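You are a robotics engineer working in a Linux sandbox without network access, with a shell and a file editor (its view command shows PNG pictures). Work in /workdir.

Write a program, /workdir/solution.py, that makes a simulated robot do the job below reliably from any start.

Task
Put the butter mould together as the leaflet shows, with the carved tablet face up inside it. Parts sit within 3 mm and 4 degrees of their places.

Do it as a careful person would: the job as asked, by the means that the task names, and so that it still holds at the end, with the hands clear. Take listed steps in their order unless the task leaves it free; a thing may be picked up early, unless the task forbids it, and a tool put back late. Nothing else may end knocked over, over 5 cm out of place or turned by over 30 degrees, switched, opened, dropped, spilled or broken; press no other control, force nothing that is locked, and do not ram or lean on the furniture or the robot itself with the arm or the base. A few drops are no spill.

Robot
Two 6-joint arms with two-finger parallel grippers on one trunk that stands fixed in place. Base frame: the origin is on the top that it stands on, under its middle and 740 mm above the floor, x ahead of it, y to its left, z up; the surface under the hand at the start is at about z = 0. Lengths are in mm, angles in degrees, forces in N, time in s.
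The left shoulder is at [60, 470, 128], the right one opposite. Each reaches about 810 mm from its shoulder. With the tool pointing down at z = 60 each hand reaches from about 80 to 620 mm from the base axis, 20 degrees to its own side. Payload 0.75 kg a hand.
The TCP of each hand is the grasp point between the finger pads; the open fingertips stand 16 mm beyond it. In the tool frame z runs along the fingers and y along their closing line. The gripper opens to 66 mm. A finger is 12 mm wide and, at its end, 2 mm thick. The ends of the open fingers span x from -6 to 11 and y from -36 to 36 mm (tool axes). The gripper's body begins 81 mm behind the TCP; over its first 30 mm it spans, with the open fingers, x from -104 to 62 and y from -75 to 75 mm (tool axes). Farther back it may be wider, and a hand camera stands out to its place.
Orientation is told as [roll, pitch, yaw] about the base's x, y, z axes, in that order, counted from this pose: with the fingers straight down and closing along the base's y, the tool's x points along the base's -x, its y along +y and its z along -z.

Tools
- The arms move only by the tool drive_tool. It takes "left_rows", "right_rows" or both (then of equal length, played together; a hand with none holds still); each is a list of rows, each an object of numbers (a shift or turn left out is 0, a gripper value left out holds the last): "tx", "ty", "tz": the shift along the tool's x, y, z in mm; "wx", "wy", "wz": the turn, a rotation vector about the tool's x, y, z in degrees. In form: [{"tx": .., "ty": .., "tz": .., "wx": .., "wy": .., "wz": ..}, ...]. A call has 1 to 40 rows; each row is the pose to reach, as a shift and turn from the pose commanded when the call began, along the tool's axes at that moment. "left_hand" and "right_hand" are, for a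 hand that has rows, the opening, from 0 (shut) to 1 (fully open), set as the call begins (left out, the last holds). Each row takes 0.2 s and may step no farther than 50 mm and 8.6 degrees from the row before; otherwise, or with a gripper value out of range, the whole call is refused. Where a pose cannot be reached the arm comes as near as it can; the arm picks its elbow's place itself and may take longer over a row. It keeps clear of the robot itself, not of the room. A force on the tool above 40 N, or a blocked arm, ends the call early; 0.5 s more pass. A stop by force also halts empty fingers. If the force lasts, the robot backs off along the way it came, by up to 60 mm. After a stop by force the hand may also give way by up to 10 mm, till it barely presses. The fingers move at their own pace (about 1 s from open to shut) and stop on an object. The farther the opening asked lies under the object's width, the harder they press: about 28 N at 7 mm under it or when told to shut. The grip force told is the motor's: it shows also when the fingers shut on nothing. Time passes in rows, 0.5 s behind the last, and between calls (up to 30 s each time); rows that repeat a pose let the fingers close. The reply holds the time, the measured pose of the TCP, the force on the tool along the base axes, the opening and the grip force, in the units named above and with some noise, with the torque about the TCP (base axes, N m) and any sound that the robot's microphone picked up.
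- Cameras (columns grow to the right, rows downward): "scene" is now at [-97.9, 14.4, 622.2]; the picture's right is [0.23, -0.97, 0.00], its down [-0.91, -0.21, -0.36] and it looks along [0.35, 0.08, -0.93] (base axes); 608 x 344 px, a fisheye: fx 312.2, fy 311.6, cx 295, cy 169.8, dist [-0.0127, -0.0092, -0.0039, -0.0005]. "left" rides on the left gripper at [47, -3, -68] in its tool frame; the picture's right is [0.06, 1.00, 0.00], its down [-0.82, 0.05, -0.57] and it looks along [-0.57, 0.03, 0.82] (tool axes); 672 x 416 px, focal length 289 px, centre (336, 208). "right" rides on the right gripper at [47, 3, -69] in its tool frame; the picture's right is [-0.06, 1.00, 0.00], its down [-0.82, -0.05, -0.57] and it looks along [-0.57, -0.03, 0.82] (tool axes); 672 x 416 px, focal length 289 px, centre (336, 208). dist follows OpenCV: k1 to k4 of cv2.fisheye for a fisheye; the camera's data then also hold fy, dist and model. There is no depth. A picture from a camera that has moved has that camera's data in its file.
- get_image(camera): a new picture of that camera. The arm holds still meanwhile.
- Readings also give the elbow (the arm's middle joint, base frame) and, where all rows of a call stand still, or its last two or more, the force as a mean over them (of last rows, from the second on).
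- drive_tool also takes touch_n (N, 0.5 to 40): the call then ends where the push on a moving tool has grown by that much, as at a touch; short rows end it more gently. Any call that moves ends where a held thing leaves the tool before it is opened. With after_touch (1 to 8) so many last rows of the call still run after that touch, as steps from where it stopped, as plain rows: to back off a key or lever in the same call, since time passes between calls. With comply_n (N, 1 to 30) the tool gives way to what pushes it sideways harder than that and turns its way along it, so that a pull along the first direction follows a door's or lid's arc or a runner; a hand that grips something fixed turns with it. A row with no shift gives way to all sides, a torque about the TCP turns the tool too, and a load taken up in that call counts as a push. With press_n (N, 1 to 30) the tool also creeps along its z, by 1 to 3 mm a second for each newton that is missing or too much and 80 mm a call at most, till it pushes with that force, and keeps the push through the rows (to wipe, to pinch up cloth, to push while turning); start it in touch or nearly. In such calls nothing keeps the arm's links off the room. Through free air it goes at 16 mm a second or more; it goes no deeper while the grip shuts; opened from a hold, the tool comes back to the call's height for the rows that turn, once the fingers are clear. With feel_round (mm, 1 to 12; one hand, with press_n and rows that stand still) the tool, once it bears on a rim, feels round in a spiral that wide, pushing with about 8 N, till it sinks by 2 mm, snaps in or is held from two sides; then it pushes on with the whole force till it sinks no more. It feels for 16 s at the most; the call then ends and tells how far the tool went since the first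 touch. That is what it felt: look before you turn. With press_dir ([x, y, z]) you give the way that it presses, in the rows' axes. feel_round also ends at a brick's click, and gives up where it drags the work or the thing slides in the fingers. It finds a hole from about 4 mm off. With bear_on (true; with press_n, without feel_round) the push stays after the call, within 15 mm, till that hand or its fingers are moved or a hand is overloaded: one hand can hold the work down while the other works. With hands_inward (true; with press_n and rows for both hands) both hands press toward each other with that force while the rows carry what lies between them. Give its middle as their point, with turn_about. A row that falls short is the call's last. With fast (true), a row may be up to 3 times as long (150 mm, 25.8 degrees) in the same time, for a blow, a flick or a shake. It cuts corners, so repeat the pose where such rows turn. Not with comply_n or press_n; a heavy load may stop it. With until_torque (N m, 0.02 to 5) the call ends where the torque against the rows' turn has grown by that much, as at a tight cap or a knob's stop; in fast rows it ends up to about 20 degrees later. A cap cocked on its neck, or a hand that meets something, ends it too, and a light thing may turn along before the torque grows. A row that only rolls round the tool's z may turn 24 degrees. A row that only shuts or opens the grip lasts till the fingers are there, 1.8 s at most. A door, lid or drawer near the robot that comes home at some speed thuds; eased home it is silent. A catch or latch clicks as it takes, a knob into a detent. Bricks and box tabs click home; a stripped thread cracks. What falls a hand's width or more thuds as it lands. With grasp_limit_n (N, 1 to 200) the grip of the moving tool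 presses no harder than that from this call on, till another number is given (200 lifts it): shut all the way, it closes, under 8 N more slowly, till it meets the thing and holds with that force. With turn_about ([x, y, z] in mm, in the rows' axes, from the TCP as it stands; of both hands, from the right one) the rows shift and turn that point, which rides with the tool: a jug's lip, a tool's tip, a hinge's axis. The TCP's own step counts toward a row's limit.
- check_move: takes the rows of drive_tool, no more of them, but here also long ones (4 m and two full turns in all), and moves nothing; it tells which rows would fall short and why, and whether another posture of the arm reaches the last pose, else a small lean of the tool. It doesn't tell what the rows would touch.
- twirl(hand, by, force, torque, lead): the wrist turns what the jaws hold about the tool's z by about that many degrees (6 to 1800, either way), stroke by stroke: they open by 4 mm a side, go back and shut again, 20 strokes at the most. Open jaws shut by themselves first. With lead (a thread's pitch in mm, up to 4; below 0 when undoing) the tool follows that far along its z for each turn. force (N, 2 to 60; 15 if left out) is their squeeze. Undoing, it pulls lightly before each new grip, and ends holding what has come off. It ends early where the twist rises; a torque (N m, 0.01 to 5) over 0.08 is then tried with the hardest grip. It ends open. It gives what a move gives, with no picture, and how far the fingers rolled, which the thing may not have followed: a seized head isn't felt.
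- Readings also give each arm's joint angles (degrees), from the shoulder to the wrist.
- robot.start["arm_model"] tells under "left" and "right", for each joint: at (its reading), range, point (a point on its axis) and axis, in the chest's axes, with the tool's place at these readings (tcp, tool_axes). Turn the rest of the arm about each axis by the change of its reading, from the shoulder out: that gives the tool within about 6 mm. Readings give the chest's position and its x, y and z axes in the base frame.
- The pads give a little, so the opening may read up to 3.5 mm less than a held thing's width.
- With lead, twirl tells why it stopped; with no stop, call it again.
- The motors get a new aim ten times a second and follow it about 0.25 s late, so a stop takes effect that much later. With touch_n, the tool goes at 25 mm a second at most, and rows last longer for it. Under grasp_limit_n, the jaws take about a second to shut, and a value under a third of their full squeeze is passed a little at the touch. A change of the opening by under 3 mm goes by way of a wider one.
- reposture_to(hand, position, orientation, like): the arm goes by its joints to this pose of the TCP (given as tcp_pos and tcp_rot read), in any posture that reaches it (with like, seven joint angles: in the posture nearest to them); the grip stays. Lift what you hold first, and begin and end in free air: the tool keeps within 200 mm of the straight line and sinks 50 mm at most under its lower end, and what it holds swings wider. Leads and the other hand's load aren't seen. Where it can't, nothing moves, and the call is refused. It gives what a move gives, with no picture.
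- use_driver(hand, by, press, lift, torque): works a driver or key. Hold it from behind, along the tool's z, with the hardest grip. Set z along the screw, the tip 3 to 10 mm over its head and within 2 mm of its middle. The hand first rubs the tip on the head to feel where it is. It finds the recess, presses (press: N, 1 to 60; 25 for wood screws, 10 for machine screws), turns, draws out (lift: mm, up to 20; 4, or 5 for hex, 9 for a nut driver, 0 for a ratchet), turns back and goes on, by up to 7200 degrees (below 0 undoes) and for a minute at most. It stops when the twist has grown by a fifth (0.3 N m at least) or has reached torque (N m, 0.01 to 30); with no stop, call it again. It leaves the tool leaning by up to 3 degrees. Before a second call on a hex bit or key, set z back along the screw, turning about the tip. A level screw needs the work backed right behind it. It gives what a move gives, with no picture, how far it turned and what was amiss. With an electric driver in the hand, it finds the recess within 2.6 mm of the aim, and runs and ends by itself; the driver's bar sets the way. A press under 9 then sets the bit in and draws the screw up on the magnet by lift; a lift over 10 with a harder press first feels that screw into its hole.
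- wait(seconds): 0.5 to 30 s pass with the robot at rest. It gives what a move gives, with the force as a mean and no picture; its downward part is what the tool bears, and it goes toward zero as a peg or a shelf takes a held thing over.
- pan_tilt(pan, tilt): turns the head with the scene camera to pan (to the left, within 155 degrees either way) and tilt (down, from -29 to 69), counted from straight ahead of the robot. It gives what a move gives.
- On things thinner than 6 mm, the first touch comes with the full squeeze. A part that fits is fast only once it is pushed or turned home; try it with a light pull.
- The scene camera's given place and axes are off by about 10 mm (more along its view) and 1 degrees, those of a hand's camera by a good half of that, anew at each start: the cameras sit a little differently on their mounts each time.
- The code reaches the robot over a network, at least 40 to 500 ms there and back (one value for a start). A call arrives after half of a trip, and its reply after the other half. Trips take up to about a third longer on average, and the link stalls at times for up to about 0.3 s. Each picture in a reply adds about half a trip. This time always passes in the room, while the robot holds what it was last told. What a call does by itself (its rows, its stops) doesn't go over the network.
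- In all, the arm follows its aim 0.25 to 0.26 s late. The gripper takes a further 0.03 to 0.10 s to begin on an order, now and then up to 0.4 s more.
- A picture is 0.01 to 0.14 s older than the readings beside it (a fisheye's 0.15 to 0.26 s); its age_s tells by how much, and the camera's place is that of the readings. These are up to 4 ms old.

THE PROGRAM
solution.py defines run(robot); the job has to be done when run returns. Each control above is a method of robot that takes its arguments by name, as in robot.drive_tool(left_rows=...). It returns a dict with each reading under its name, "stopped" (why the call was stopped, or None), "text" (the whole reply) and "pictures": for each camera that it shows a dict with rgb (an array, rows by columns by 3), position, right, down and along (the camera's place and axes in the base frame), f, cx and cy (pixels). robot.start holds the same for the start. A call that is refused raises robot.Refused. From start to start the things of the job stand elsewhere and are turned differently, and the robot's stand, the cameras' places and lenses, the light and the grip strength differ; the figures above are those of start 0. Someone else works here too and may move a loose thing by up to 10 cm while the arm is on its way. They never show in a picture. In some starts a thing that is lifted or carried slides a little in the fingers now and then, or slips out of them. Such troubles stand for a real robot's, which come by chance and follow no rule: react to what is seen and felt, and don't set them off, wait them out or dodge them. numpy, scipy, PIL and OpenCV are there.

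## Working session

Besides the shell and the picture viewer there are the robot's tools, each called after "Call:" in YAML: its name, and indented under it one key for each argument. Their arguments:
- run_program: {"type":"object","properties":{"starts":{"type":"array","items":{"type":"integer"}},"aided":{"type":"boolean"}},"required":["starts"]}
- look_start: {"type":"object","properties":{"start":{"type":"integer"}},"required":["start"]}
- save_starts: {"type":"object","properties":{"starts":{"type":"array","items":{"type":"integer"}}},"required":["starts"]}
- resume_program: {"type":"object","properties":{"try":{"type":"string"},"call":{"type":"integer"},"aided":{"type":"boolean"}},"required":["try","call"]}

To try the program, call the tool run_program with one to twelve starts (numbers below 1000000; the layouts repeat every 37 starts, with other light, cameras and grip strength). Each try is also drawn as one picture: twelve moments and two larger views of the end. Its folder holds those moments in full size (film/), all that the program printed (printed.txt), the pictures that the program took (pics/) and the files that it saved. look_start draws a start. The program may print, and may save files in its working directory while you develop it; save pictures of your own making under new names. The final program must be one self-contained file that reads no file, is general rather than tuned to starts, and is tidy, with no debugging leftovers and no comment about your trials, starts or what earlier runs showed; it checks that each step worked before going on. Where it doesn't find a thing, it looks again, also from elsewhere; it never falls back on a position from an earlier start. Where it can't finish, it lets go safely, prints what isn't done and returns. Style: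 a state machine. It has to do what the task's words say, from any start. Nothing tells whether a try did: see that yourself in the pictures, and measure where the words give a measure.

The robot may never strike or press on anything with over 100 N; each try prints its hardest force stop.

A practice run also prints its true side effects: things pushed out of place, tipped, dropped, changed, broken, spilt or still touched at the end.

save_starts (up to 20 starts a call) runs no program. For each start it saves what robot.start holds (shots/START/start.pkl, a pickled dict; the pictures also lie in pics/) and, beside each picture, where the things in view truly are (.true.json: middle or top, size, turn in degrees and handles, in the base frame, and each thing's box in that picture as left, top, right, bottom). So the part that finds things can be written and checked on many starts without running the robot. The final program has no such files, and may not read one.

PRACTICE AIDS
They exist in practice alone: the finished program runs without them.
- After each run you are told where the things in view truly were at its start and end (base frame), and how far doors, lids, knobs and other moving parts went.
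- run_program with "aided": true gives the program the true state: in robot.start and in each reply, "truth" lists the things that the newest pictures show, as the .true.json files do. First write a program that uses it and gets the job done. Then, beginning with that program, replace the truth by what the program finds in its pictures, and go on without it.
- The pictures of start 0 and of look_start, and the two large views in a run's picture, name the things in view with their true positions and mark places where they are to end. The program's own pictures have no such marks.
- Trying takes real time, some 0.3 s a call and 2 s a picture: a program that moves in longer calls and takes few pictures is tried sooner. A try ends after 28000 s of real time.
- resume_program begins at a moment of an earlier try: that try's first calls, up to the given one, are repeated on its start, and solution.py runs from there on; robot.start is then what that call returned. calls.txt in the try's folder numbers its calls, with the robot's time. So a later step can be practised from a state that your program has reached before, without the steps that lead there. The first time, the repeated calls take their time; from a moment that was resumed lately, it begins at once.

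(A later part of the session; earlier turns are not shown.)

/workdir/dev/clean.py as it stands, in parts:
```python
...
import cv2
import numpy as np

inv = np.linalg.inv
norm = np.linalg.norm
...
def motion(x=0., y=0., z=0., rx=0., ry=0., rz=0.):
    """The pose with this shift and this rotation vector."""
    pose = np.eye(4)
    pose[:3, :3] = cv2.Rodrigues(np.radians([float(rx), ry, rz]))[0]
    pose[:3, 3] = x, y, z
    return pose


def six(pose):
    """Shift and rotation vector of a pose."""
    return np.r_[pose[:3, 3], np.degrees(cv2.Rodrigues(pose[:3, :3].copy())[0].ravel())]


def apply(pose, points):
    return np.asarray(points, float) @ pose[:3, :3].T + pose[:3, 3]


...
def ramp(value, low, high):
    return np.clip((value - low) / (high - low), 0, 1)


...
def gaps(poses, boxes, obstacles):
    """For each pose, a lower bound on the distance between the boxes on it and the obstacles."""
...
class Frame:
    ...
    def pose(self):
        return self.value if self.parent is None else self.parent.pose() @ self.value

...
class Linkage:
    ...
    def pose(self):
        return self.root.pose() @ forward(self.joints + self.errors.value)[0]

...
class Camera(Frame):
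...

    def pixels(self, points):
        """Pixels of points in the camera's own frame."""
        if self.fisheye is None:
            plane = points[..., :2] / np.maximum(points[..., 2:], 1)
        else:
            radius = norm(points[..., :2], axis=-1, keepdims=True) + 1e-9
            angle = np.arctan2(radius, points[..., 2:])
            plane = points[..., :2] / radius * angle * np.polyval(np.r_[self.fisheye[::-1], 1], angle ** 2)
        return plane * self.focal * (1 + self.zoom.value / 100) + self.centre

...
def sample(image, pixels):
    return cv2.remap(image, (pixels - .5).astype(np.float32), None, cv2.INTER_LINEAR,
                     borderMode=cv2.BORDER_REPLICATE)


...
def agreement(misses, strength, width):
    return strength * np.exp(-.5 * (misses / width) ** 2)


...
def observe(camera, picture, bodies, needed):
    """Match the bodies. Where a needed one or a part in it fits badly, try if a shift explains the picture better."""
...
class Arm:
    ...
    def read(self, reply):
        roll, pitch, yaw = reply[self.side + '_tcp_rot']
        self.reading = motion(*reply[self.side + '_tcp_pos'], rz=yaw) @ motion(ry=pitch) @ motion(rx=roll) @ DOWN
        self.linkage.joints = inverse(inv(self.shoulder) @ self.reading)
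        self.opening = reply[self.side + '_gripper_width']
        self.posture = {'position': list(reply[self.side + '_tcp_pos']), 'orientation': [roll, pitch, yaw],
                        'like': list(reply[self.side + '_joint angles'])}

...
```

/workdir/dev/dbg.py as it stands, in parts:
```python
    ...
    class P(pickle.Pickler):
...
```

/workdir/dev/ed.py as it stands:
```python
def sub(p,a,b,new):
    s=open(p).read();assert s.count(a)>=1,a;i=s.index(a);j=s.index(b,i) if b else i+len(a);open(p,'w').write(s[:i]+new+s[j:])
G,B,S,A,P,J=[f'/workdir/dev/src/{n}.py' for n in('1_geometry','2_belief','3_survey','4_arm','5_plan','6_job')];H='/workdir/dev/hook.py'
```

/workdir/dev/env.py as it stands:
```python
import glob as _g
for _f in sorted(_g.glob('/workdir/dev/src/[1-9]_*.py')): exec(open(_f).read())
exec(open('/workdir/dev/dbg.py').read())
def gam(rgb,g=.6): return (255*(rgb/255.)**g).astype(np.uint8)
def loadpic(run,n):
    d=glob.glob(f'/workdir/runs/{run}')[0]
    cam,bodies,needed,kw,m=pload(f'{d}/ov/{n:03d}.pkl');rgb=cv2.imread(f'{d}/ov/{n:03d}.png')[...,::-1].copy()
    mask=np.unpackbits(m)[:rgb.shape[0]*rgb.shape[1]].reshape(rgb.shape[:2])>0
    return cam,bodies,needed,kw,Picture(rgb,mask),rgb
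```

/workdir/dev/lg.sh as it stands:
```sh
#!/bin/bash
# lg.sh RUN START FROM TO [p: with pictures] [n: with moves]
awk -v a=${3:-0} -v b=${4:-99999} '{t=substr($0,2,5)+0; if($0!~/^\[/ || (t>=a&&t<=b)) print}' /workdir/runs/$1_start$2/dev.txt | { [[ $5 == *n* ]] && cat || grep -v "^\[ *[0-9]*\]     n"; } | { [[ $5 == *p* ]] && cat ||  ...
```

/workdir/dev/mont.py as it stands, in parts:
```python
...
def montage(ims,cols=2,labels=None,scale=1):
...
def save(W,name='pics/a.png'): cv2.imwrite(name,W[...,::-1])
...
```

Call:
run_program:
  starts: [93,94,98,99,100,101,102,103,104,105,106,107]
  aided: true

```text
start 93: the program ran to its end; ended at 552 s after 231 calls; force stops 0; side effects: none; picture: runs/030_start93/film.png
truly, at the start (base frame, mm): butter mould base middle [393.0, -46.0, 14.0], turned -69.0 degrees; carved tablet middle [183.0, -237.0, 9.0], turned -22.0 degrees; grooved side middle [193.0, 244.0, 38.0], turned -73.0 degrees; end board middle [446.0, 281.0, 34.0], turned -124.0 degrees; wooden clamp middle [359.0, -225.0, 23.0], turned 116.0 degrees; grooved side middle [246.0, 260.0, 38.0], turned -73.0 degrees; end board middle [393.0, 201.0, 34.0], turned -124.0 degrees; wooden clamp middle [277.0, -523.0, 23.0], turned -139.0 degrees; butter rammer middle [436.0, -395.0, 32.0], turned -95.0 degrees; end holder middle [419.0, 241.0, 8.0], turned -124.0 degrees; side holder middle [219.0, 252.0, 8.0], turned -73.0 degrees; leaflet middle [632.0, -72.0, 133.0], turned -86.0 degrees
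truly, at the end (base frame, mm): butter mould base middle [226.0, -2.0, 14.0], turned -30.0 degrees; carved tablet middle [226.0, -1.0, 30.0], turned -30.0 degrees; grooved side middle [209.0, -31.0, 51.0], turned -30.0 degrees; end board middle [446.0, 281.0, 34.0], turned -124.0 degrees; wooden clamp middle [359.0, -225.0, 23.0], turned 116.0 degrees; grooved side middle [238.0, 149.0, 54.0], turned -136.0 degrees; end board middle [393.0, 201.0, 34.0], turned -124.0 degrees; wooden clamp middle [277.0, -523.0, 23.0], turned -139.0 degrees; butter rammer middle [436.0, -395.0, 32.0], turned -95.0 degrees; side holder middle [220.0, 253.0, 8.0], turned -73.0 degrees; end holder middle [419.0, 241.0, 8.0], turned -124.0 degrees
220s CARRY side the side slipped from the fingers
230s DROPPED side from 72: [238, 149, 54] tilt 5 z [14, 93] lost 1
312s SEARCH side not found: side
388s INSPECT side the side is not where it was seen
475s SEARCH side not found: side
552s SEARCH side not found: side
Not in place: side, end, end, clamp, clamp, rammer (not found: side).
cpu 136 real 1231

start 94: the program ran to its end; ended at 644 s after 314 calls; force stops 0; side effects: none; picture: runs/030_start94/film.png
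truly, at the start (base frame, mm): butter mould base middle [283.0, 177.0, 14.0], turned 104.0 degrees; carved tablet middle [127.0, 37.0, 9.0], turned 114.0 degrees; grooved side middle [216.0, 420.0, 38.0], turned -88.0 degrees; end board middle [350.0, 509.0, 34.0], turned -94.0 degrees; wooden clamp middle [287.0, -250.0, 23.0], turned 121.0 degrees; grooved side middle [272.0, 422.0, 38.0], turned -88.0 degrees; end board middle [343.0, 413.0, 34.0], turned -94.0 degrees; wooden clamp middle [219.0, -366.0, 23.0], turned 128.0 degrees; butter rammer middle [313.0, -124.0, 32.0], turned 16.0 degrees; end holder middle [346.0, 461.0, 8.0], turned -94.0 degrees; leaflet middle [532.0, 195.0, 133.0], turned -88.0 degrees; side holder middle [244.0, 421.0, 8.0], turned -88.0 degrees
truly, at the end (base frame, mm): butter mould base middle [305.0, 25.0, 14.0], turned 179.0 degrees; carved tablet middle [304.0, 26.0, 30.0], turned 180.0 degrees; grooved side middle [305.0, 58.0, 51.0], turned 179.0 degrees; end board middle [351.0, 483.0, 44.0], turned -90.0 degrees; wooden clamp middle [287.0, -250.0, 23.0], turned 121.0 degrees; grooved side middle [305.0, -8.0, 51.0], turned 0.0 degrees; end board middle [251.0, 25.0, 55.0], turned -90.0 degrees; wooden clamp middle [219.0, -366.0, 23.0], turned 128.0 degrees; butter rammer middle [313.0, -124.0, 32.0], turned 16.0 degrees; end holder middle [346.0, 461.0, 8.0], turned -94.0 degrees; side holder middle [244.0, 421.0, 8.0], turned -88.0 degrees
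23s PREPARE None stopped in row 18 (right hand): the arm was blocked; the commanded pos
178s CARRY side the side slipped from the fingers
186s DROPPED side from 109: [293, 160, 32] tilt 0 z [0, 64] lost 0
426s CARRY end the end slipped from the fingers
435s DROPPED end from 114: [351, 483, 44] tilt 0 z [16, 72] lost 1
491s GRASP end the fingers did not close on the end
518s GRASP end the fingers did not close on the end
547s GRASP end the fingers did not close on the end
567s GRASP end the end is not where it was seen
588s GRASP end the end is not where it was seen
611s GRASP end the end is not where it was seen
639s GRASP end the fingers did not get round the end
Not in place: end, clamp, clamp, rammer (the fingers did not get round the end).
cpu 95 real 1320

start 98: the program ran to its end; ended at 1393 s after 702 calls; force stops 0; side effects: none; picture: runs/030_start98/film.png
truly, at the start (base frame, mm): butter mould base middle [315.0, 29.0, 14.0], turned -61.0 degrees; carved tablet middle [148.0, -219.0, 9.0], turned -52.0 degrees; grooved side middle [187.0, 285.0, 38.0], turned -57.0 degrees; end board middle [363.0, 414.0, 34.0], turned -85.0 degrees; wooden clamp middle [230.0, -426.0, 23.0], turned 48.0 degrees; grooved side middle [234.0, 316.0, 38.0], turned -57.0 degrees; end board middle [372.0, 319.0, 34.0], turned -85.0 degrees; wooden clamp middle [441.0, -352.0, 23.0], turned -158.0 degrees; butter rammer middle [368.0, -160.0, 32.0], turned 175.0 degrees; leaflet middle [564.0, 127.0, 133.0], turned -94.0 degrees; side holder middle [210.0, 300.0, 8.0], turned -57.0 degrees; end holder middle [368.0, 366.0, 8.0], turned -85.0 degrees
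truly, at the end (base frame, mm): butter mould base middle [197.0, 6.0, 14.0], turned -60.0 degrees; grooved side middle [169.0, -11.0, 51.0], turned -60.0 degrees; end board middle [170.0, 53.0, 55.0], turned -150.0 degrees; wooden clamp middle [235.0, -58.0, 76.0], turned 120.0 degrees; grooved side middle [226.0, 23.0, 51.0], turned 120.0 degrees; end board middle [225.0, -45.0, 57.0], turned 1.0 degrees; wooden clamp middle [160.0, 70.0, 76.0], turned 120.0 degrees; butter rammer middle [197.0, 6.0, 100.0], turned -61.0 degrees; end holder middle [368.0, 366.0, 8.0], turned -85.0 degrees; side holder middle [209.0, 302.0, 8.0], turned -57.0 degrees
365s CARRY end the end slipped from the fingers
376s DROPPED end from 115: [169, 53, 55] tilt 0 z [27, 83] lost 0
626s CARRY clamp the clamp slipped from the fingers
637s DROPPED clamp from 138: [393, -249, 7] tilt 90 z [0, 14] lost 1
956s CHECK rammer the rammer does not sit right
1014s CHECK rammer the rammer does not sit right
1071s CHECK rammer the rammer does not sit right
1159s CHECK rammer the rammer does not sit right
1232s CHECK rammer the rammer does not sit right
1311s CHECK rammer the rammer does not sit right
The butter mould is together.
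cpu 226 real 2967

start 99: the program ran to its end; ended at 618 s after 262 calls; force stops 0; side effects: none; picture: runs/030_start99/film.png
truly, at the start (base frame, mm): butter mould base middle [243.0, -59.0, 14.0], turned 72.0 degrees; carved tablet middle [179.0, -312.0, 9.0], turned 168.0 degrees; grooved side middle [149.0, 207.0, 38.0], turned -81.0 degrees; end board middle [451.0, 164.0, 34.0], turned -95.0 degrees; wooden clamp middle [251.0, -383.0, 23.0], turned -105.0 degrees; grooved side middle [204.0, 216.0, 38.0], turned -81.0 degrees; end board middle [443.0, 68.0, 34.0], turned -95.0 degrees; wooden clamp middle [327.0, -457.0, 23.0], turned 66.0 degrees; butter rammer middle [407.0, -300.0, 32.0], turned 83.0 degrees; end holder middle [447.0, 116.0, 8.0], turned -95.0 degrees; side holder middle [176.0, 212.0, 8.0], turned -81.0 degrees; leaflet middle [629.0, -148.0, 133.0], turned -81.0 degrees
truly, at the end (base frame, mm): butter mould base middle [214.0, -13.0, 14.0], turned -1.0 degrees; carved tablet middle [214.0, -12.0, 30.0], turned 179.0 degrees; grooved side middle [213.0, -46.0, 51.0], turned -1.0 degrees; end board middle [493.0, 172.0, 15.0], turned -88.0 degrees; wooden clamp middle [251.0, -383.0, 23.0], turned -105.0 degrees; grooved side middle [215.0, 20.0, 51.0], turned 179.0 degrees; end board middle [442.0, 68.0, 34.0], turned -95.0 degrees; wooden clamp middle [327.0, -457.0, 23.0], turned 66.0 degrees; butter rammer middle [407.0, -300.0, 32.0], turned 83.0 degrees
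305s CARRY end the end slipped from the fingers
315s DROPPED end from 73: [493, 172, 15] tilt 110 z [-1, 30] lost 1
391s SEARCH end not found: end
468s SEARCH end not found: end
543s SEARCH end not found: end
618s SEARCH end not found: end
Not in place: end, end, clamp, clamp, rammer (not found: end).
cpu 118 real 1260

start 100: the program ran to its end; ended at 680 s after 294 calls; force stops 0; side effects: none; picture: runs/030_start100/film.png
truly, at the start (base frame, mm): butter mould base middle [156.0, -1.0, 14.0], turned 78.0 degrees; carved tablet middle [291.0, -188.0, 9.0], turned 23.0 degrees; grooved side middle [165.0, 289.0, 38.0], turned -91.0 degrees; end board middle [293.0, 386.0, 34.0], turned -92.0 degrees; wooden clamp middle [421.0, -264.0, 23.0], turned 25.0 degrees; grooved side middle [221.0, 288.0, 38.0], turned -91.0 degrees; end board middle [290.0, 290.0, 34.0], turned -92.0 degrees; wooden clamp middle [291.0, -368.0, 23.0], turned -30.0 degrees; butter rammer middle [377.0, -12.0, 32.0], turned 145.0 degrees; end holder middle [292.0, 338.0, 8.0], turned -92.0 degrees; side holder middle [193.0, 289.0, 8.0], turned -91.0 degrees; leaflet middle [620.0, 6.0, 133.0], turned -97.0 degrees
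truly, at the end (base frame, mm): butter mould base middle [155.0, -4.0, 14.0], turned 78.0 degrees; carved tablet middle [155.0, -3.0, 30.0], turned 78.0 degrees; grooved side middle [123.0, 3.0, 51.0], turned -102.0 degrees; end board middle [239.0, 331.0, 21.0], turned -93.0 degrees; wooden clamp middle [421.0, -264.0, 23.0], turned 25.0 degrees; grooved side middle [188.0, -11.0, 51.0], turned 78.0 degrees; end board middle [290.0, 290.0, 34.0], turned -92.0 degrees; wooden clamp middle [291.0, -368.0, 23.0], turned -30.0 degrees; butter rammer middle [378.0, -12.0, 32.0], turned 145.0 degrees; end holder middle [292.0, 338.0, 8.0], turned -92.0 degrees; side holder middle [192.0, 290.0, 8.0], turned -91.0 degrees
189s CARRY side the side slipped from the fingers
198s DROPPED side from 110: [276, 43, 7] tilt 90 z [0, 14] lost 0
461s CARRY end the end slipped from the fingers
471s DROPPED end from 115: [239, 331, 21] tilt 90 z [16, 26] lost 0
492s GRASP end the end is not where it was seen
515s GRASP end the end is not where it was seen
551s GRASP end the fingers did not close on the end
587s GRASP end the fingers did not close on the end
621s GRASP end the end is not where it was seen
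652s GRASP end the fingers did not close on the end
674s GRASP end the end is not where it was seen
Not in place: end, end, clamp, clamp, rammer (the end is not where it was seen).
cpu 111 real 1361

start 101: the program ran to its end; ended at 499 s after 212 calls; force stops 0; side effects: none; picture: runs/030_start101/film.png
truly, at the start (base frame, mm): butter mould base middle [158.0, -9.0, 14.0], turned 102.0 degrees; carved tablet middle [93.0, -227.0, 9.0], turned 101.0 degrees; grooved side middle [91.0, 278.0, 38.0], turned -86.0 degrees; end board middle [308.0, 303.0, 34.0], turned -108.0 degrees; wooden clamp middle [462.0, -217.0, 23.0], turned -59.0 degrees; grooved side middle [147.0, 282.0, 38.0], turned -86.0 degrees; end board middle [278.0, 212.0, 34.0], turned -108.0 degrees; wooden clamp middle [249.0, -187.0, 23.0], turned -65.0 degrees; butter rammer middle [355.0, -64.0, 32.0], turned 71.0 degrees; end holder middle [293.0, 257.0, 8.0], turned -108.0 degrees; leaflet middle [529.0, 89.0, 133.0], turned -89.0 degrees; side holder middle [119.0, 280.0, 8.0], turned -86.0 degrees
truly, at the end (base frame, mm): butter mould base middle [157.0, -9.0, 14.0], turned 101.0 degrees; carved tablet middle [158.0, -9.0, 30.0], turned 101.0 degrees; grooved side middle [125.0, -15.0, 51.0], turned -79.0 degrees; end board middle [308.0, 303.0, 34.0], turned -108.0 degrees; wooden clamp middle [462.0, -217.0, 23.0], turned -59.0 degrees; grooved side middle [194.0, 11.0, 59.0], turned 107.0 degrees; end board middle [278.0, 212.0, 34.0], turned -108.0 degrees; wooden clamp middle [249.0, -187.0, 23.0], turned -65.0 degrees; butter rammer middle [355.0, -64.0, 32.0], turned 71.0 degrees; end holder middle [293.0, 257.0, 8.0], turned -108.0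 degrees; side holder middle [119.0, 281.0, 8.0], turned -86.0 degrees
187s CARRY side the side slipped from the fingers
196s DROPPED side from 92: [125, -15, 51] tilt 0 z [19, 83] lost 1
273s SEARCH side not found: side
349s SEARCH side not found: side
424s SEARCH side not found: side
499s SEARCH side not found: side
Not in place: side, end, end, clamp, clamp, rammer (not found: side).
cpu 110 real 1117

start 102: the program ran to its end; ended at 748 s after 336 calls; force stops 0; side effects: none; picture: runs/030_start102/film.png
truly, at the start (base frame, mm): butter mould base middle [367.0, 17.0, 14.0], turned 147.0 degrees; carved tablet middle [221.0, -207.0, 9.0], turned 90.0 degrees; grooved side middle [183.0, 328.0, 38.0], turned -125.0 degrees; end board middle [426.0, 388.0, 34.0], turned -56.0 degrees; wooden clamp middle [148.0, -38.0, 23.0], turned -42.0 degrees; grooved side middle [229.0, 296.0, 38.0], turned -125.0 degrees; end board middle [479.0, 308.0, 34.0], turned -56.0 degrees; wooden clamp middle [236.0, -303.0, 23.0], turned 67.0 degrees; butter rammer middle [380.0, -231.0, 32.0], turned 83.0 degrees; end holder middle [452.0, 348.0, 8.0], turned -56.0 degrees; side holder middle [206.0, 312.0, 8.0], turned -125.0 degrees; leaflet middle [624.0, -49.0, 133.0], turned -85.0 degrees
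truly, at the end (base frame, mm): butter mould base middle [283.0, 21.0, 14.0], turned 90.0 degrees; carved tablet middle [282.0, 21.0, 30.0], turned 90.0 degrees; grooved side middle [250.0, 21.0, 51.0], turned -90.0 degrees; end board middle [283.0, 76.0, 55.0], turned -180.0 degrees; wooden clamp middle [282.0, 95.0, 76.0], turned -90.0 degrees; grooved side middle [316.0, 22.0, 51.0], turned 90.0 degrees; end board middle [283.0, -33.0, 55.0], turned 0.0 degrees; wooden clamp middle [283.0, -52.0, 76.0], turned 90.0 degrees; butter rammer middle [282.0, 23.0, 97.0], turned 90.0 degrees; end holder middle [452.0, 348.0, 8.0], turned -57.0 degrees; side holder middle [205.0, 312.0, 8.0], turned -125.0 degrees
44s GRASP base the base is not where it was seen
214s CARRY side the side slipped from the fingers
223s DROPPED side from 89: [249, 24, 51] tilt 0 z [19, 83] lost 0
520s CARRY clamp the clamp slipped from the fingers
531s DROPPED clamp from 49: [149, -36, 23] tilt 0 z [0, 46] lost 0
The butter mould is together.
cpu 93 real 1721

start 103: the program ran to its end; ended at 583 s after 270 calls; force stops 0; side effects: none; picture: runs/030_start103/film.png
truly, at the start (base frame, mm): butter mould base middle [184.0, 22.0, 14.0], turned -57.0 degrees; carved tablet middle [205.0, -247.0, 9.0], turned -163.0 degrees; grooved side middle [182.0, 280.0, 38.0], turned -87.0 degrees; end board middle [320.0, 362.0, 34.0], turned -78.0 degrees; wooden clamp middle [330.0, -378.0, 23.0], turned 38.0 degrees; grooved side middle [238.0, 284.0, 38.0], turned -87.0 degrees; end board middle [339.0, 268.0, 34.0], turned -78.0 degrees; wooden clamp middle [113.0, -155.0, 23.0], turned -69.0 degrees; butter rammer middle [354.0, -203.0, 32.0], turned -50.0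 degrees; end holder middle [329.0, 315.0, 8.0], turned -78.0 degrees; side holder middle [210.0, 282.0, 8.0], turned -87.0 degrees; leaflet middle [564.0, 54.0, 133.0], turned -82.0 degrees
truly, at the end (base frame, mm): butter mould base middle [183.0, 22.0, 14.0], turned -57.0 degrees; carved tablet middle [183.0, 21.0, 30.0], turned -57.0 degrees; grooved side middle [155.0, 3.0, 51.0], turned -57.0 degrees; end board middle [155.0, 67.0, 55.0], turned -147.0 degrees; wooden clamp middle [330.0, -378.0, 23.0], turned 38.0 degrees; grooved side middle [211.0, 40.0, 51.0], turned 123.0 degrees; end board middle [307.0, 238.0, 15.0], turned -78.0 degrees; wooden clamp middle [113.0, -155.0, 23.0], turned -69.0 degrees; butter rammer middle [354.0, -203.0, 32.0], turned -50.0 degrees; end holder middle [329.0, 316.0, 8.0], turned -78.0 degrees; side holder middle [211.0, 284.0, 8.0], turned -87.0 degrees
131s CARRY side the side slipped from the fingers
141s DROPPED side from 70: [182, 286, 43] tilt 3 z [6, 80] lost 0
408s CARRY end the end slipped from the fingers
418s DROPPED end from 115: [307, 238, 15] tilt 66 z [-1, 31] lost 0
436s INSPECT end the end is not where it was seen
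462s INSPECT end the end is not where it was seen
486s INSPECT end the end is not where it was seen
509s INSPECT end the end is not where it was seen
533s INSPECT end the end is not where it was seen
553s INSPECT end the end is not where it was seen
578s INSPECT end the end is not where it was seen
Not in place: end, clamp, clamp, rammer (the end is not where it was seen).
cpu 111 real 1238

start 104: the program ran to its end; ended at 1017 s after 412 calls; force stops 0; side effects: none; picture: runs/030_start104/film.png
truly, at the start (base frame, mm): butter mould base middle [166.0, 45.0, 14.0], turned -74.0 degrees; carved tablet middle [348.0, 123.0, 9.0], turned 171.0 degrees; grooved side middle [262.0, 356.0, 38.0], turned -89.0 degrees; end board middle [462.0, 354.0, 34.0], turned -104.0 degrees; wooden clamp middle [328.0, -460.0, 23.0], turned 31.0 degrees; grooved side middle [318.0, 357.0, 38.0], turned -89.0 degrees; end board middle [438.0, 261.0, 34.0], turned -104.0 degrees; wooden clamp middle [354.0, 23.0, 23.0], turned -56.0 degrees; butter rammer middle [291.0, -281.0, 32.0], turned -14.0 degrees; end holder middle [450.0, 307.0, 8.0], turned -104.0 degrees; side holder middle [290.0, 356.0, 8.0], turned -89.0 degrees; leaflet middle [626.0, 1.0, 133.0], turned -94.0 degrees
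truly, at the end (base frame, mm): butter mould base middle [164.0, 46.0, 14.0], turned -74.0 degrees; carved tablet middle [164.0, 46.0, 30.0], turned 106.0 degrees; grooved side middle [133.0, 37.0, 51.0], turned -74.0 degrees; end board middle [180.0, -6.0, 55.0], turned 15.0 degrees; wooden clamp middle [184.0, -25.0, 76.0], turned 105.0 degrees; grooved side middle [196.0, 55.0, 51.0], turned 106.0 degrees; end board middle [150.0, 99.0, 55.0], turned -164.0 degrees; wooden clamp middle [145.0, 117.0, 76.0], turned -75.0 degrees; butter rammer middle [165.0, 47.0, 97.0], turned 105.0 degrees; side holder middle [288.0, 357.0, 8.0], turned -89.0 degrees; end holder middle [449.0, 308.0, 8.0], turned -105.0 degrees
233s CARRY side the side slipped from the fingers
243s DROPPED side from 70: [269, 147, 7] tilt 90 z [0, 14] lost 0
314s GRASP side the fingers did not get round the side
414s TAKE_OVER side no arm can bring the side on
573s CARRY end the end slipped from the fingers
583s DROPPED end from 112: [332, 188, 28] tilt 180 z [0, 56] lost 0
The butter mould is together.
cpu 123 real 2125

start 105: the program ran to its end; ended at 708 s after 346 calls; force stops 0; side effects: none; picture: runs/030_start105/film.png
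truly, at the start (base frame, mm): butter mould base middle [205.0, -64.0, 14.0], turned -102.0 degrees; carved tablet middle [146.0, -270.0, 9.0], turned 129.0 degrees; grooved side middle [136.0, 227.0, 38.0], turned -97.0 degrees; end board middle [333.0, 315.0, 34.0], turned -105.0 degrees; wooden clamp middle [424.0, -146.0, 23.0], turned 72.0 degrees; grooved side middle [192.0, 221.0, 38.0], turned -97.0 degrees; end board middle [309.0, 222.0, 34.0], turned -105.0 degrees; wooden clamp middle [460.0, -433.0, 23.0], turned -79.0 degrees; butter rammer middle [329.0, -373.0, 32.0], turned 71.0 degrees; side holder middle [164.0, 224.0, 8.0], turned -97.0 degrees; end holder middle [321.0, 269.0, 8.0], turned -105.0 degrees; leaflet middle [621.0, 53.0, 133.0], turned -90.0 degrees
truly, at the end (base frame, mm): butter mould base middle [205.0, -3.0, 14.0], turned 180.0 degrees; carved tablet middle [205.0, -2.0, 30.0], turned 180.0 degrees; grooved side middle [205.0, 30.0, 51.0], turned 180.0 degrees; end board middle [259.0, -2.0, 55.0], turned -90.0 degrees; wooden clamp middle [131.0, -2.0, 76.0], turned -180.0 degrees; grooved side middle [205.0, -36.0, 51.0], turned 0.0 degrees; end board middle [151.0, -3.0, 55.0], turned -90.0 degrees; wooden clamp middle [279.0, -3.0, 76.0], turned 0.0 degrees; butter rammer middle [206.0, -2.0, 97.0], turned -180.0 degrees; end holder middle [320.0, 270.0, 8.0], turned -105.0 degrees
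369s CARRY end the end slipped from the fingers
378s DROPPED end from 95: [333, 316, 34] tilt 0 z [6, 62] lost 0
485s CARRY clamp the clamp slipped from the fingers
492s DROPPED clamp from 115: [424, -146, 23] tilt 0 z [0, 46] lost 0
The butter mould is together.
cpu 108 real 1594

start 106: the program ran to its end; ended at 601 s after 285 calls; force stops 0; side effects: none; picture: runs/030_start106/film.png
truly, at the start (base frame, mm): butter mould base middle [365.0, 12.0, 14.0], turned -52.0 degrees; carved tablet middle [158.0, -53.0, 9.0], turned -59.0 degrees; grooved side middle [154.0, 268.0, 38.0], turned -82.0 degrees; end board middle [367.0, 322.0, 34.0], turned -57.0 degrees; wooden clamp middle [434.0, -278.0, 23.0], turned 38.0 degrees; grooved side middle [209.0, 276.0, 38.0], turned -82.0 degrees; end board middle [419.0, 242.0, 34.0], turned -57.0 degrees; wooden clamp middle [312.0, -339.0, 23.0], turned -5.0 degrees; butter rammer middle [212.0, -229.0, 32.0], turned 160.0 degrees; end holder middle [393.0, 282.0, 8.0], turned -57.0 degrees; side holder middle [181.0, 272.0, 8.0], turned -82.0 degrees; leaflet middle [630.0, 36.0, 133.0], turned -89.0 degrees
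truly, at the end (base frame, mm): butter mould base middle [283.0, 9.0, 14.0], turned -46.0 degrees; carved tablet middle [283.0, 9.0, 30.0], turned -46.0 degrees; grooved side middle [260.0, -14.0, 51.0], turned -46.0 degrees; end board middle [248.0, 251.0, 15.0], turned 98.0 degrees; wooden clamp middle [434.0, -278.0, 23.0], turned 38.0 degrees; grooved side middle [307.0, 32.0, 51.0], turned 134.0 degrees; end board middle [420.0, 242.0, 34.0], turned -57.0 degrees; wooden clamp middle [312.0, -339.0, 23.0], turned -5.0 degrees; butter rammer middle [212.0, -229.0, 32.0], turned 160.0 degrees; end holder middle [393.0, 282.0, 8.0], turned -57.0 degrees; side holder middle [181.0, 273.0, 8.0], turned -82.0 degrees
87s GRASP base the base is not where it was seen
380s CARRY end the end slipped from the fingers
390s DROPPED end from 116: [257, 233, 15] tilt 109 z [-1, 30] lost 0
406s DRAG end the end is not where it was seen
433s GRASP end the end is not where it was seen
453s GRASP end the end is not where it was seen
476s DRAG end the end is not where it was seen
506s GRASP end the end is not where it was seen
531s DRAG end the end is not where it was seen
593s GRASP end the end is not where it was seen
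Not in place: end, end, clamp, clamp, rammer (the end is not where it was seen).
cpu 120 real 1369

start 107: the program ran to its end; ended at 992 s after 473 calls; force stops 0; side effects: none; picture: runs/030_start107/film.png
truly, at the start (base frame, mm): butter mould base middle [287.0, 109.0, 14.0], turned 26.0 degrees; carved tablet middle [221.0, -119.0, 9.0], turned -149.0 degrees; grooved side middle [215.0, 345.0, 38.0], turned -89.0 degrees; end board middle [372.0, 440.0, 34.0], turned -85.0 degrees; wooden clamp middle [375.0, -252.0, 23.0], turned 84.0 degrees; grooved side middle [271.0, 346.0, 38.0], turned -89.0 degrees; end board middle [380.0, 344.0, 34.0], turned -85.0 degrees; wooden clamp middle [223.0, -269.0, 23.0], turned 40.0 degrees; butter rammer middle [340.0, -369.0, 32.0], turned 15.0 degrees; leaflet middle [585.0, 64.0, 133.0], turned -88.0 degrees; side holder middle [243.0, 346.0, 8.0], turned -89.0 degrees; end holder middle [376.0, 392.0, 8.0], turned -85.0 degrees
truly, at the end (base frame, mm): butter mould base middle [217.0, 15.0, 14.0], turned 15.0 degrees; carved tablet middle [217.0, 14.0, 30.0], turned -165.0 degrees; grooved side middle [208.0, 46.0, 51.0], turned -165.0 degrees; end board middle [269.0, 29.0, 55.0], turned -75.0 degrees; wooden clamp middle [288.0, 34.0, 76.0], turned 15.0 degrees; grooved side middle [225.0, -17.0, 51.0], turned 15.0 degrees; end board middle [164.0, 1.0, 55.0], turned -75.0 degrees; wooden clamp middle [145.0, -4.0, 76.0], turned 15.0 degrees; butter rammer middle [218.0, 15.0, 97.0], turned 15.0 degrees; end holder middle [375.0, 392.0, 8.0], turned -84.0 degrees; side holder middle [243.0, 346.0, 8.0], turned -89.0 degrees
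164s CARRY side the side slipped from the fingers
174s DROPPED side from 111: [210, 134, 7] tilt 90 z [0, 14] lost 0
284s CARRY side there is no clear way for the right arm
454s CARRY end the end slipped from the fingers
462s DROPPED end from 117: [254, 167, 5] tilt 90 z [0, 10] lost 0
632s CHECK end the side does not sit right
737s CHECK end the side does not sit right
The butter mould is together.
cpu 160 real 2178
```

```bash
cd /workdir; grep -h "STOPPED" runs/026_start87/dev.txt runs/026_start90/dev.txt | cut -c1-200; sed -n 207,209p runs/026_start90/calls.txt; W=170 dev/lg.sh 030 103 405 440 p | grep -v HEAD; W=170 dev/lg.sh 030 94 0 40 | head -12; W=200 dev/lg.sh 030 104 243 470 | grep -v "SURVEY\|CHOOSE"
```

```text
[  525] STOPPED stopped in row 8 (right hand): the held thing left the tool; the commanded pose is now the measured one
207 424.7 s drive_tool
208 429.2 s drive_tool
209 430.8 s drive_tool
[ 405] TEXT ['heard: thud']
[ 407] DROP end 7 16 [306. 198. 115.]
[ 408] RECOVER call 192 left end w 0.1 Trouble('the end slipped from the fingers')
[ 408] RETREAT call 192 left end w 0.1
[ 413] SURVEY call 195
[ 418] PLACE end 7 True [296. 236. 0. 0. -0. -73.] (90, 0) None
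[ 418] DROPPED end from 115: [307.0, 238.0, 15.0] tilt 66 z [-1.0, 31.0] lost 0
[ 418] CHOOSE call 197
[ 418] plan left end cost 8.1 grasp [ -0. 21. 31. -69. -69. -69.] at [330. 247. 5.] seat [364. 121. 5. 77. -56. -56.]
[ 418] INSPECT call 197 left end w 35.8
[ 430] pic 51 call 199 (0.8s) base:113/0.73 sh:403/0.99 eh:467/0.85 side:61/0.88 side:93/0.97 end:31/0.88 *end:70/0.40 [ 0.6 0.4 -1.2 0. 0.2 -0. ]
[ 433] pic 52 call 201 (1.0s) base:115/0.61 sh:481/0.94 eh:278/0.79 side:40/0.89 side:119/0.89 end:14/0.93 *end:85/0.42 [ 0.5 0.3 -1.8 0. -0. -0.1]
[ 436] pic 53 call 203 (0.8s) base:115/0.64 sh:432/0.92 eh:458/0.95 side:65/0.92 *end:60/0.41 [-0. 0.2 0.9 0.1 1.2 0. ]
[ 436] RECOVER call 203 left end w 66.1 Missing('the end is not where it was seen')
[ 436] RETREAT call 203 left end w 66.1
[ 3] PREPARE call 4
[ 23] STOPPED stopped in row 18 (right hand): the arm was blocked; the commanded pose is now the measured one
[ 23] RECOVER call 15 Trouble('stopped in row 18 (right hand): the arm was blocked; the commanded pose is now the measured one')
[ 23] PREPARE call 15
[ 35] mounts [ 42.8 0.3 -59.2] [ 39.7 6.1 -64. ]
[ 35] SURVEY call 25
[ 35] CHOOSE call 26
[ 35] plan left base cost 0.3 grasp [ 3. 0. 37. 0. 0. 0.] at [279. 182. -0.] seat [298. 24. 0. 0. 0. 0.]
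[ 35] INSPECT call 26 left base w 16.2
[ 243] PLACE side 8 True [265. 146. 0. -0. -0. 135.] (90, 0) None
[ 243] DROPPED side from 70: [269.0, 147.0, 7.0] tilt 90 z [0.0, 14.0] lost 0
[ 243] plan left side cost 9.0 grasp [ -3. 23. 32. 0. -127. -127.] at [241. 123. 7.] seat [270. 115. 7. 43. 100. 100.]
[ 243] INSPECT call 109 left side w 39.8
[ 254] PLACE side 4 True [264. 145. -0. -0. -0. 134.] (90, 0) None
[ 254] plan left side cost 8.6 grasp [ -3. 23. 32. 0. -127. -127.] at [241. 122. 7.] seat [270. 115. 7. 43. 100. 100.]
[ 254] DRAG call 112 left side w 65.8
[ 285] plan left side cost 0.6 grasp [ -3. 11. 32. 0. -127. -127.] at [261. 115. 7.] seat [300. -77. 152. 45. 0. 0.]
[ 285] INSPECT call 123 left side w 12.6
[ 291] PLACE side 4 True [284. 137. -0. -0. -0. 134.] (90, 0) None
[ 291] plan left side cost 0.6 grasp [ -3. 11. 32. 0. -127. -127.] at [261. 114. 7.] seat [300. -77. 152. 45. 0. 0.]
[ 291] GRASP call 126 left side w 66.1
[ 314] RECOVER call 131 left side w 66.1 Trouble('the fingers did not get round the side')
[ 314] RETREAT call 131 left side w 66.1
[ 324] PLACE side 8 True [282. 133. 0. 0. 0. 134.] (90, 0) None
[ 324] plan left side cost 0.9 grasp [ -3. 11. 32. 0. -127. -127.] at [257. 110. 7.] seat [300. -77. 152. 45. 0. 0.]
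[ 324] INSPECT call 136 left side w 66.1
[ 330] PLACE side 4 True [280. 132. -0. -0. -0. 133.] (90, 0) None
[ 330] plan left side cost 0.9 grasp [ -3. 11. 32. 0. -127. -127.] at [257. 110. 7.] seat [300. -77. 152. 45. 0. 0.]
[ 330] GRASP call 139 left side w 66.1
[ 356] TAKE left side miss [-2.5 -5.4 -2.6 -0.1 -0.6 0.2] w 63.1 F [-2. 2. 2.]
[ 358] OFFER call 147 left side w 63.1
[ 367] TAKE_OVER call 150 left side w 63.1
[ 399] TAKE right side miss [ 1. 2.3 0.6 -0. 0.6 2.6] w 13.2 F [-1. 0. 2.]
[ 414] RECOVER call 167 left side w 65.9 Trouble('no arm can bring the side on')
[ 414] RETREAT call 167 left side w 65.9
[ 432] plan right side cost 5.0 grasp [ 53. -0. 52. 1. 0. -180.] at [ 346. -584. 203.] seat [ 80. -80. 0. 0. 0. -90.]
[ 432] CARRY call 174 right side w 13.2
[ 442] in hand [-0.1 -0. 0.2 0.4 -0.1 0.1] errors [-0.7 0.3 0. 0.9 0.2 2.4]
[ 442] SET_DOWN call 176 right side w 13.1
[ 455] RELEASE call 182 right side w 13.1
[ 461] CHECK call 185 right side w 40.3
[ 468] plan right side cost 4.8 grasp [ 19. -0. 52. 13. -0. -180.] at [ 80. -79. 0.] seat [ 0. 33. 19. 0. 0. 180.]
[ 468] INSPECT call 189 right side w 66.2
```

```bash
cd /workdir; cat > dev/t.py <<'E'
exec(open('/workdir/dev/env.py').read())
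def fitted(run,n):
    cam,bodies,needed,kw,pic,rgb=loadpic(run,n)
    rest=[b for b in bodies if b not in needed];observe(cam,pic,rest,());return cam,rest,pic,rgb
def depth(cam,A,pa,B,pb):
    h,w=pa.light.shape;f=cam.focal[0]*(1+cam.zoom.value[0]/100);K=np.array([[f,0,cam.centre[0]-.5],[0,f,cam.centre[1]-.5],[0,0,1]])
    T=inv(B)@A;box=lambda x:cv2.blur(x,(7,7))
    def flat(p):
        g=p.light-cv2.GaussianBlur(p.light,(0,0),3);return g*~p.mask
    a,b=flat(pa),flat(pb);ds=1/np.linspace(1/70,1/330,110);sc=[]
    for d in ds:
        Hm=K@(T[:3,:3]+np.outer(T[:3,3],[0,0,1/d]))@inv(K);c=cv2.warpPerspective(b,Hm,(w,h),flags=cv2.INTER_LINEAR|cv2.WARP_INVERSE_MAP)
        sc.append(box(a*c)/np.sqrt(box(a*a)*box(c*c)+.05))
    sc=np.array(sc);k=sc.argmax(0);v,u=np.mgrid[:h,:w]
    return apply(A,(np.stack([u,v,u*0+1],-1)@inv(K).T)*ds[k][...,None]),sc.max(0)
ims=[]
for run,a,b in(('030_start103',51,53),('030_start103',52,51)):
    ca,ba,pa,ra=fitted(run,a);cb,bb,pb,rb=fitted(run,b)
    A=ca.pose();B=ba[0].pose()@inv(bb[0].pose())@cb.pose();B=[x for x in ba if x.kind=='end holder'][0].pose()@inv([x for x in bb if x.kind=='end holder'][0].pose())@cb.pose();print(six(inv(A)@B))
    t=time.time();P,s=depth(ca,A,pa,B,pb);print(time.time()-t)
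    c=cv2.applyColorMap(np.clip((P[...,2]+10)*2.5,0,255).astype(np.uint8),cv2.COLORMAP_TURBO)[...,::-1]*(s>.75)[...,None]
    ims+=[ra,c.astype(np.uint8)]
save(montage(ims,2))
E
python3 dev/t.py
```

```text
[ -2.09 -31.62  -2.83  -0.41   0.24  -0.73]
1.3710026741027832
[  3.79  -5.85 -34.63   0.54  -0.85   0.4 ]
1.540053367614746
```

View /workdir/pics/a.png

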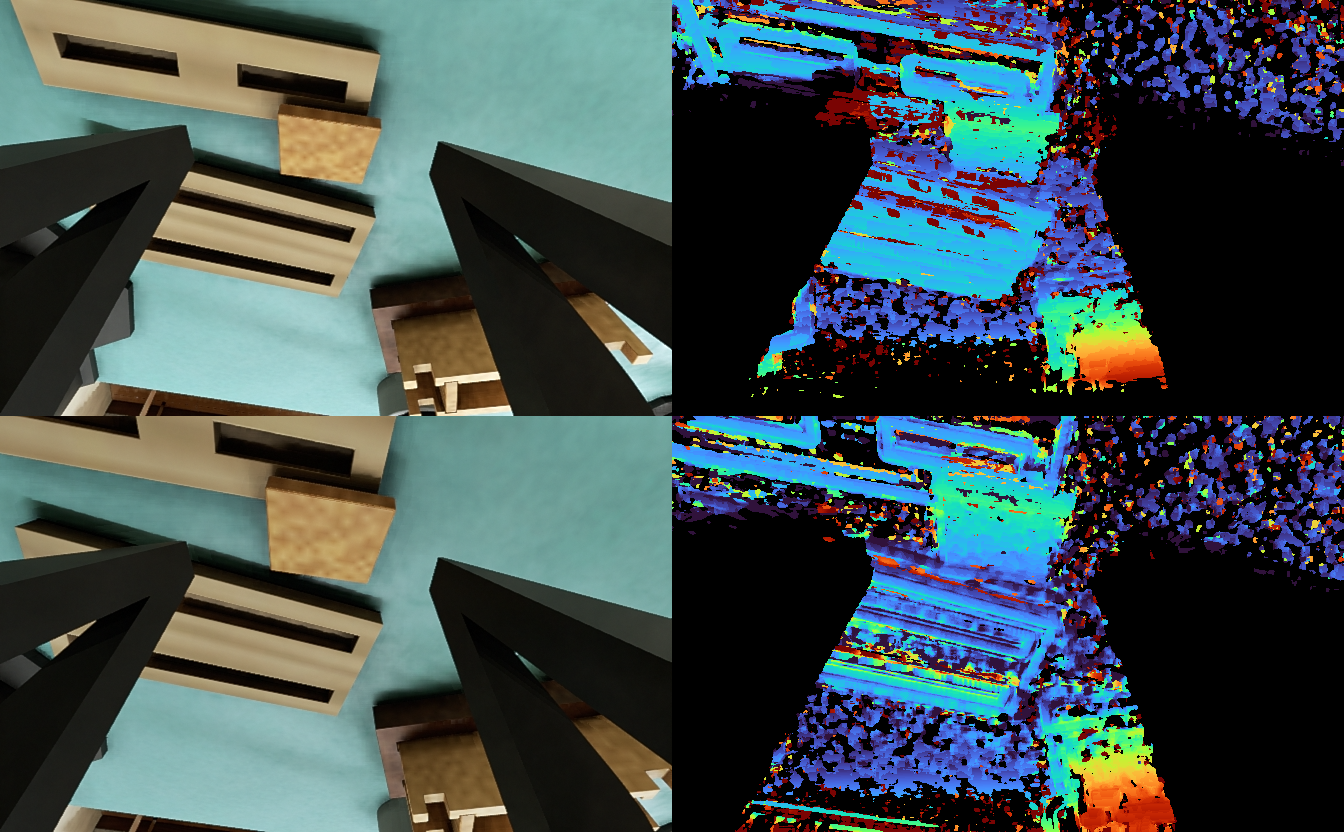

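```bash
cd /workdir; cp -r dev/src dev/src_030; cat > dev/src/3_survey_relief.py <<'E'


# ---------------------------------------------------------------- finding a dropped part with a hand camera

HEIGHTS = np.arange(0., 140, 2)


def grain(picture):
    return (picture.light - cv2.GaussianBlur(picture.light, (0, 0), 3)) * ~picture.mask


class Relief:
    """The surface that pictures from a few places close together agree on, as seen in the last of them."""

    def __init__(self, camera, views):
        self.camera, (eye, picture) = camera, views[-1]
        self.back, size = inv(eye), picture.light.shape
        plane = (np.moveaxis(np.indices(size)[::-1], 0, -1) + .5 - camera.centre) / camera.scale()
        rays = np.dstack([plane, np.ones(size)]) @ eye[:3, :3].T
        own, marks = grain(picture), np.array([(200, 100), (400, 100), (200, 300), (400, 300)])

        def depth(height, ray):
            return (eye[2, 3] - height) / np.maximum(-ray[..., 2], .2)

        def likeness(pose, other, height):
            ray = rays[marks[:, 1], marks[:, 0]]
            pixels = camera.pixels(apply(inv(pose), eye[:3, 3] + ray * depth(height, ray)[:, None])) - .5
            other = cv2.warpPerspective(other, cv2.getPerspectiveTransform(*np.float32([pixels, marks])), size[::-1])
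            both, first, second = (cv2.blur(product, (9, 9)) for product in (own * other, own * own, other * other))
            return both / np.sqrt(first * second + .02)

        others = [(pose, grain(other)) for pose, other in views[:-1]]
        scores = np.array([np.min([likeness(*other, height) for other in others], 0) for height in HEIGHTS])
        wood = (picture.warmth > .02) & (scores.max(0) > .65) & ~picture.mask
        table = (picture.warmth < -.08) & (picture.light > 40) & ~picture.mask
        self.free = depth(HEIGHTS[scores.argmax(0)] * wood, rays) * (wood | table)
        self.points = (eye[:3, 3] + rays * self.free[..., None])[wood & (self.free < 380)]

    def locate(self, box, obstacles):
        """The pose of a box that covers most of the surface that the obstacles don't explain, or None."""
        random = np.random.default_rng(0)
        points = random.permutation(self.points[self.points[:, 2] > 5])[:6000]
        spots = np.tile(np.eye(4), (len(points), 1, 1))
        spots[:, :3, 3] = points
        points = points[gaps(spots, [np.zeros((2, 3))], obstacles) > 4][:250]
        if len(points) < 25:
            return None
        half = np.ptp(box, axis=0) / 2
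        probes = np.array(list(itertools.product(*(np.linspace(1 - h, h - 1, int(2 + h / 12)) for h in half))))
        turns = Rotation.random(6000, random_state=0)
        places = random.choice(points, 6000) + turns.apply(random.uniform(-half, half, (6000, 3)))
        for width in np.geomspace(7, 1.8, 20):
            axes = turns.as_matrix()
            off = (abs((points - places[:, None]) @ axes) - half).max(-1)
            inside = probes @ axes.transpose(0, 2, 1) + places[:, None]
            local = apply(self.back, inside)
            free = sample(self.free.astype(np.float32), self.camera.pixels(local))
            wrong = np.maximum(ramp(free - local[..., 2], 3, 3 + 2 * width), ramp(-inside[..., 2], 1, 1 + 2 * width))
            cover = agreement(off, 1, width).mean(1)
            best = np.argsort(-cover * (1 - wrong.mean(1)) ** 2)[:120].repeat(15)
            spread = random.normal(0, width, (2, len(best), 3)) * random.random((len(best), 1))
            spread[:, ::15] = 0
            turns, places = turns[best] * Rotation.from_rotvec(spread[0] / half.max()), places[best] + spread[1]
        return motion(*places[0], *turns[0].as_rotvec(degrees=True)) @ motion(*-np.mean(box, 0))
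E
python3 - <<'E'
exec(open('/workdir/dev/ed.py').read())
sub(G,"import numpy as np\n",None,"import numpy as np\nfrom scipy.spatial.transform import Rotation\n")
sub(B,"    def pixels(self, points):",None,"    def scale(self):\n        return self.focal * (1 + self.zoom.value / 100)\n\n    def pixels(self, points):")
sub(B,"plane * self.focal * (1 + self.zoom.value / 100) + self.centre",None,"plane * self.scale() + self.centre")
E
python3 -c "import scipy;print(scipy.__version__)"; for s in 94 100 106; do W=110 dev/lg.sh 030 $s 380 700 p | grep -A4 "INSPECT" | grep "pic\|INSP" | cut -c1-30 | tr '\n' ' ' | cut -c1-900; echo; done
```

```text
1.16.1
[ 400] INSPECT call 205 left e [ 406] pic 53 call 207 (0.4s)  [ 411] pic 54 call 210 (1.2s)  [ 472] INSPECT call 238 left e [ 476] pic 67 call 240 (1.3s)  [ 483] pic 68 call 243 (1.7s)  [ 500] INSPECT call 251 left e [ 505] pic 70 call 253 (0.5s)  [ 511] pic 71 call 256 (1.6s)  [ 528] INSPECT call 264 left e [ 533] pic 73 call 266 (0.4s)  [ 539] pic 74 call 269 (1.8s)  [ 556] INSPECT call 277 left e [ 561] pic 76 call 279 (0.6s)  [ 567] pic 77 call 282 (1.9s)  [ 578] INSPECT call 287 left e [ 583] pic 79 call 289 (0.5s)  [ 588] pic 80 call 292 (1.8s)  [ 599] INSPECT call 297 left e [ 604] pic 82 call 299 (1.4s)  [ 611] pic 83 call 302 (1.6s)  [ 622] INSPECT call 307 left e [ 627] pic 85 call 309 (1.5s)  [ 634] pic 86 call 312 (1.6s)  

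[ 434] INSPECT call 192 left e [ 439] pic 54 call 194 (0.5s)  [ 446] pic 55 call 197 (0.4s)  [ 471] INSPECT call 211 right  [ 480] pic 58 call 214 (0.5s)  [ 492] pic 59 call 218 (1.8s)  [ 503] INSPECT call 223 right  [ 508] pic 61 call 225 (1.3s)  [ 515] pic 62 call 228 (1.5s)  [ 526] INSPECT call 233 right  [ 531] pic 64 call 235 (1.4s)  [ 544] pic 65 call 239 (1.5s)  [ 564] INSPECT call 248 right  [ 572] pic 67 call 251 (1.2s)  [ 579] pic 68 call 254 (1.4s)  [ 600] INSPECT call 263 right  [ 608] pic 70 call 266 (1.2s)  [ 621] pic 71 call 270 (1.8s)  [ 632] INSPECT call 275 right  [ 637] pic 73 call 277 (1.6s)  [ 644] pic 74 call 280 (1.6s)  [ 662] INSPECT call 288 right  [ 667] pic 76 call 290 (1.4s)  [ 674] pic 77 call 293 (1.5s)  

[ 390] INSPECT call 195 left e [ 396] pic 62 call 197 (1.1s)  [ 396] pic 63 call 198 (0.8s)  [ 416] INSPECT call 206 left e [ 426] pic 67 call 208 (0.8s)  [ 426] pic 68 call 209 (0.5s)  [ 441] INSPECT call 217 left e [ 446] pic 71 call 219 (1.0s)  [ 446] pic 72 call 220 (0.5s)  [ 462] INSPECT call 228 left e [ 466] pic 75 call 230 (0.8s)  [ 466] pic 76 call 231 (0.5s)  [ 492] INSPECT call 242 left e [ 498] pic 82 call 244 (0.8s)  [ 498] pic 83 call 245 (0.4s)  [ 517] INSPECT call 254 left e [ 521] pic 86 call 256 (0.8s)  [ 521] pic 87 call 257 (0.5s)  [ 580] INSPECT call 279 left e [ 586] pic 101 call 281 (1.9s) [ 593] pic 102 call 284 (1.7s) 
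```

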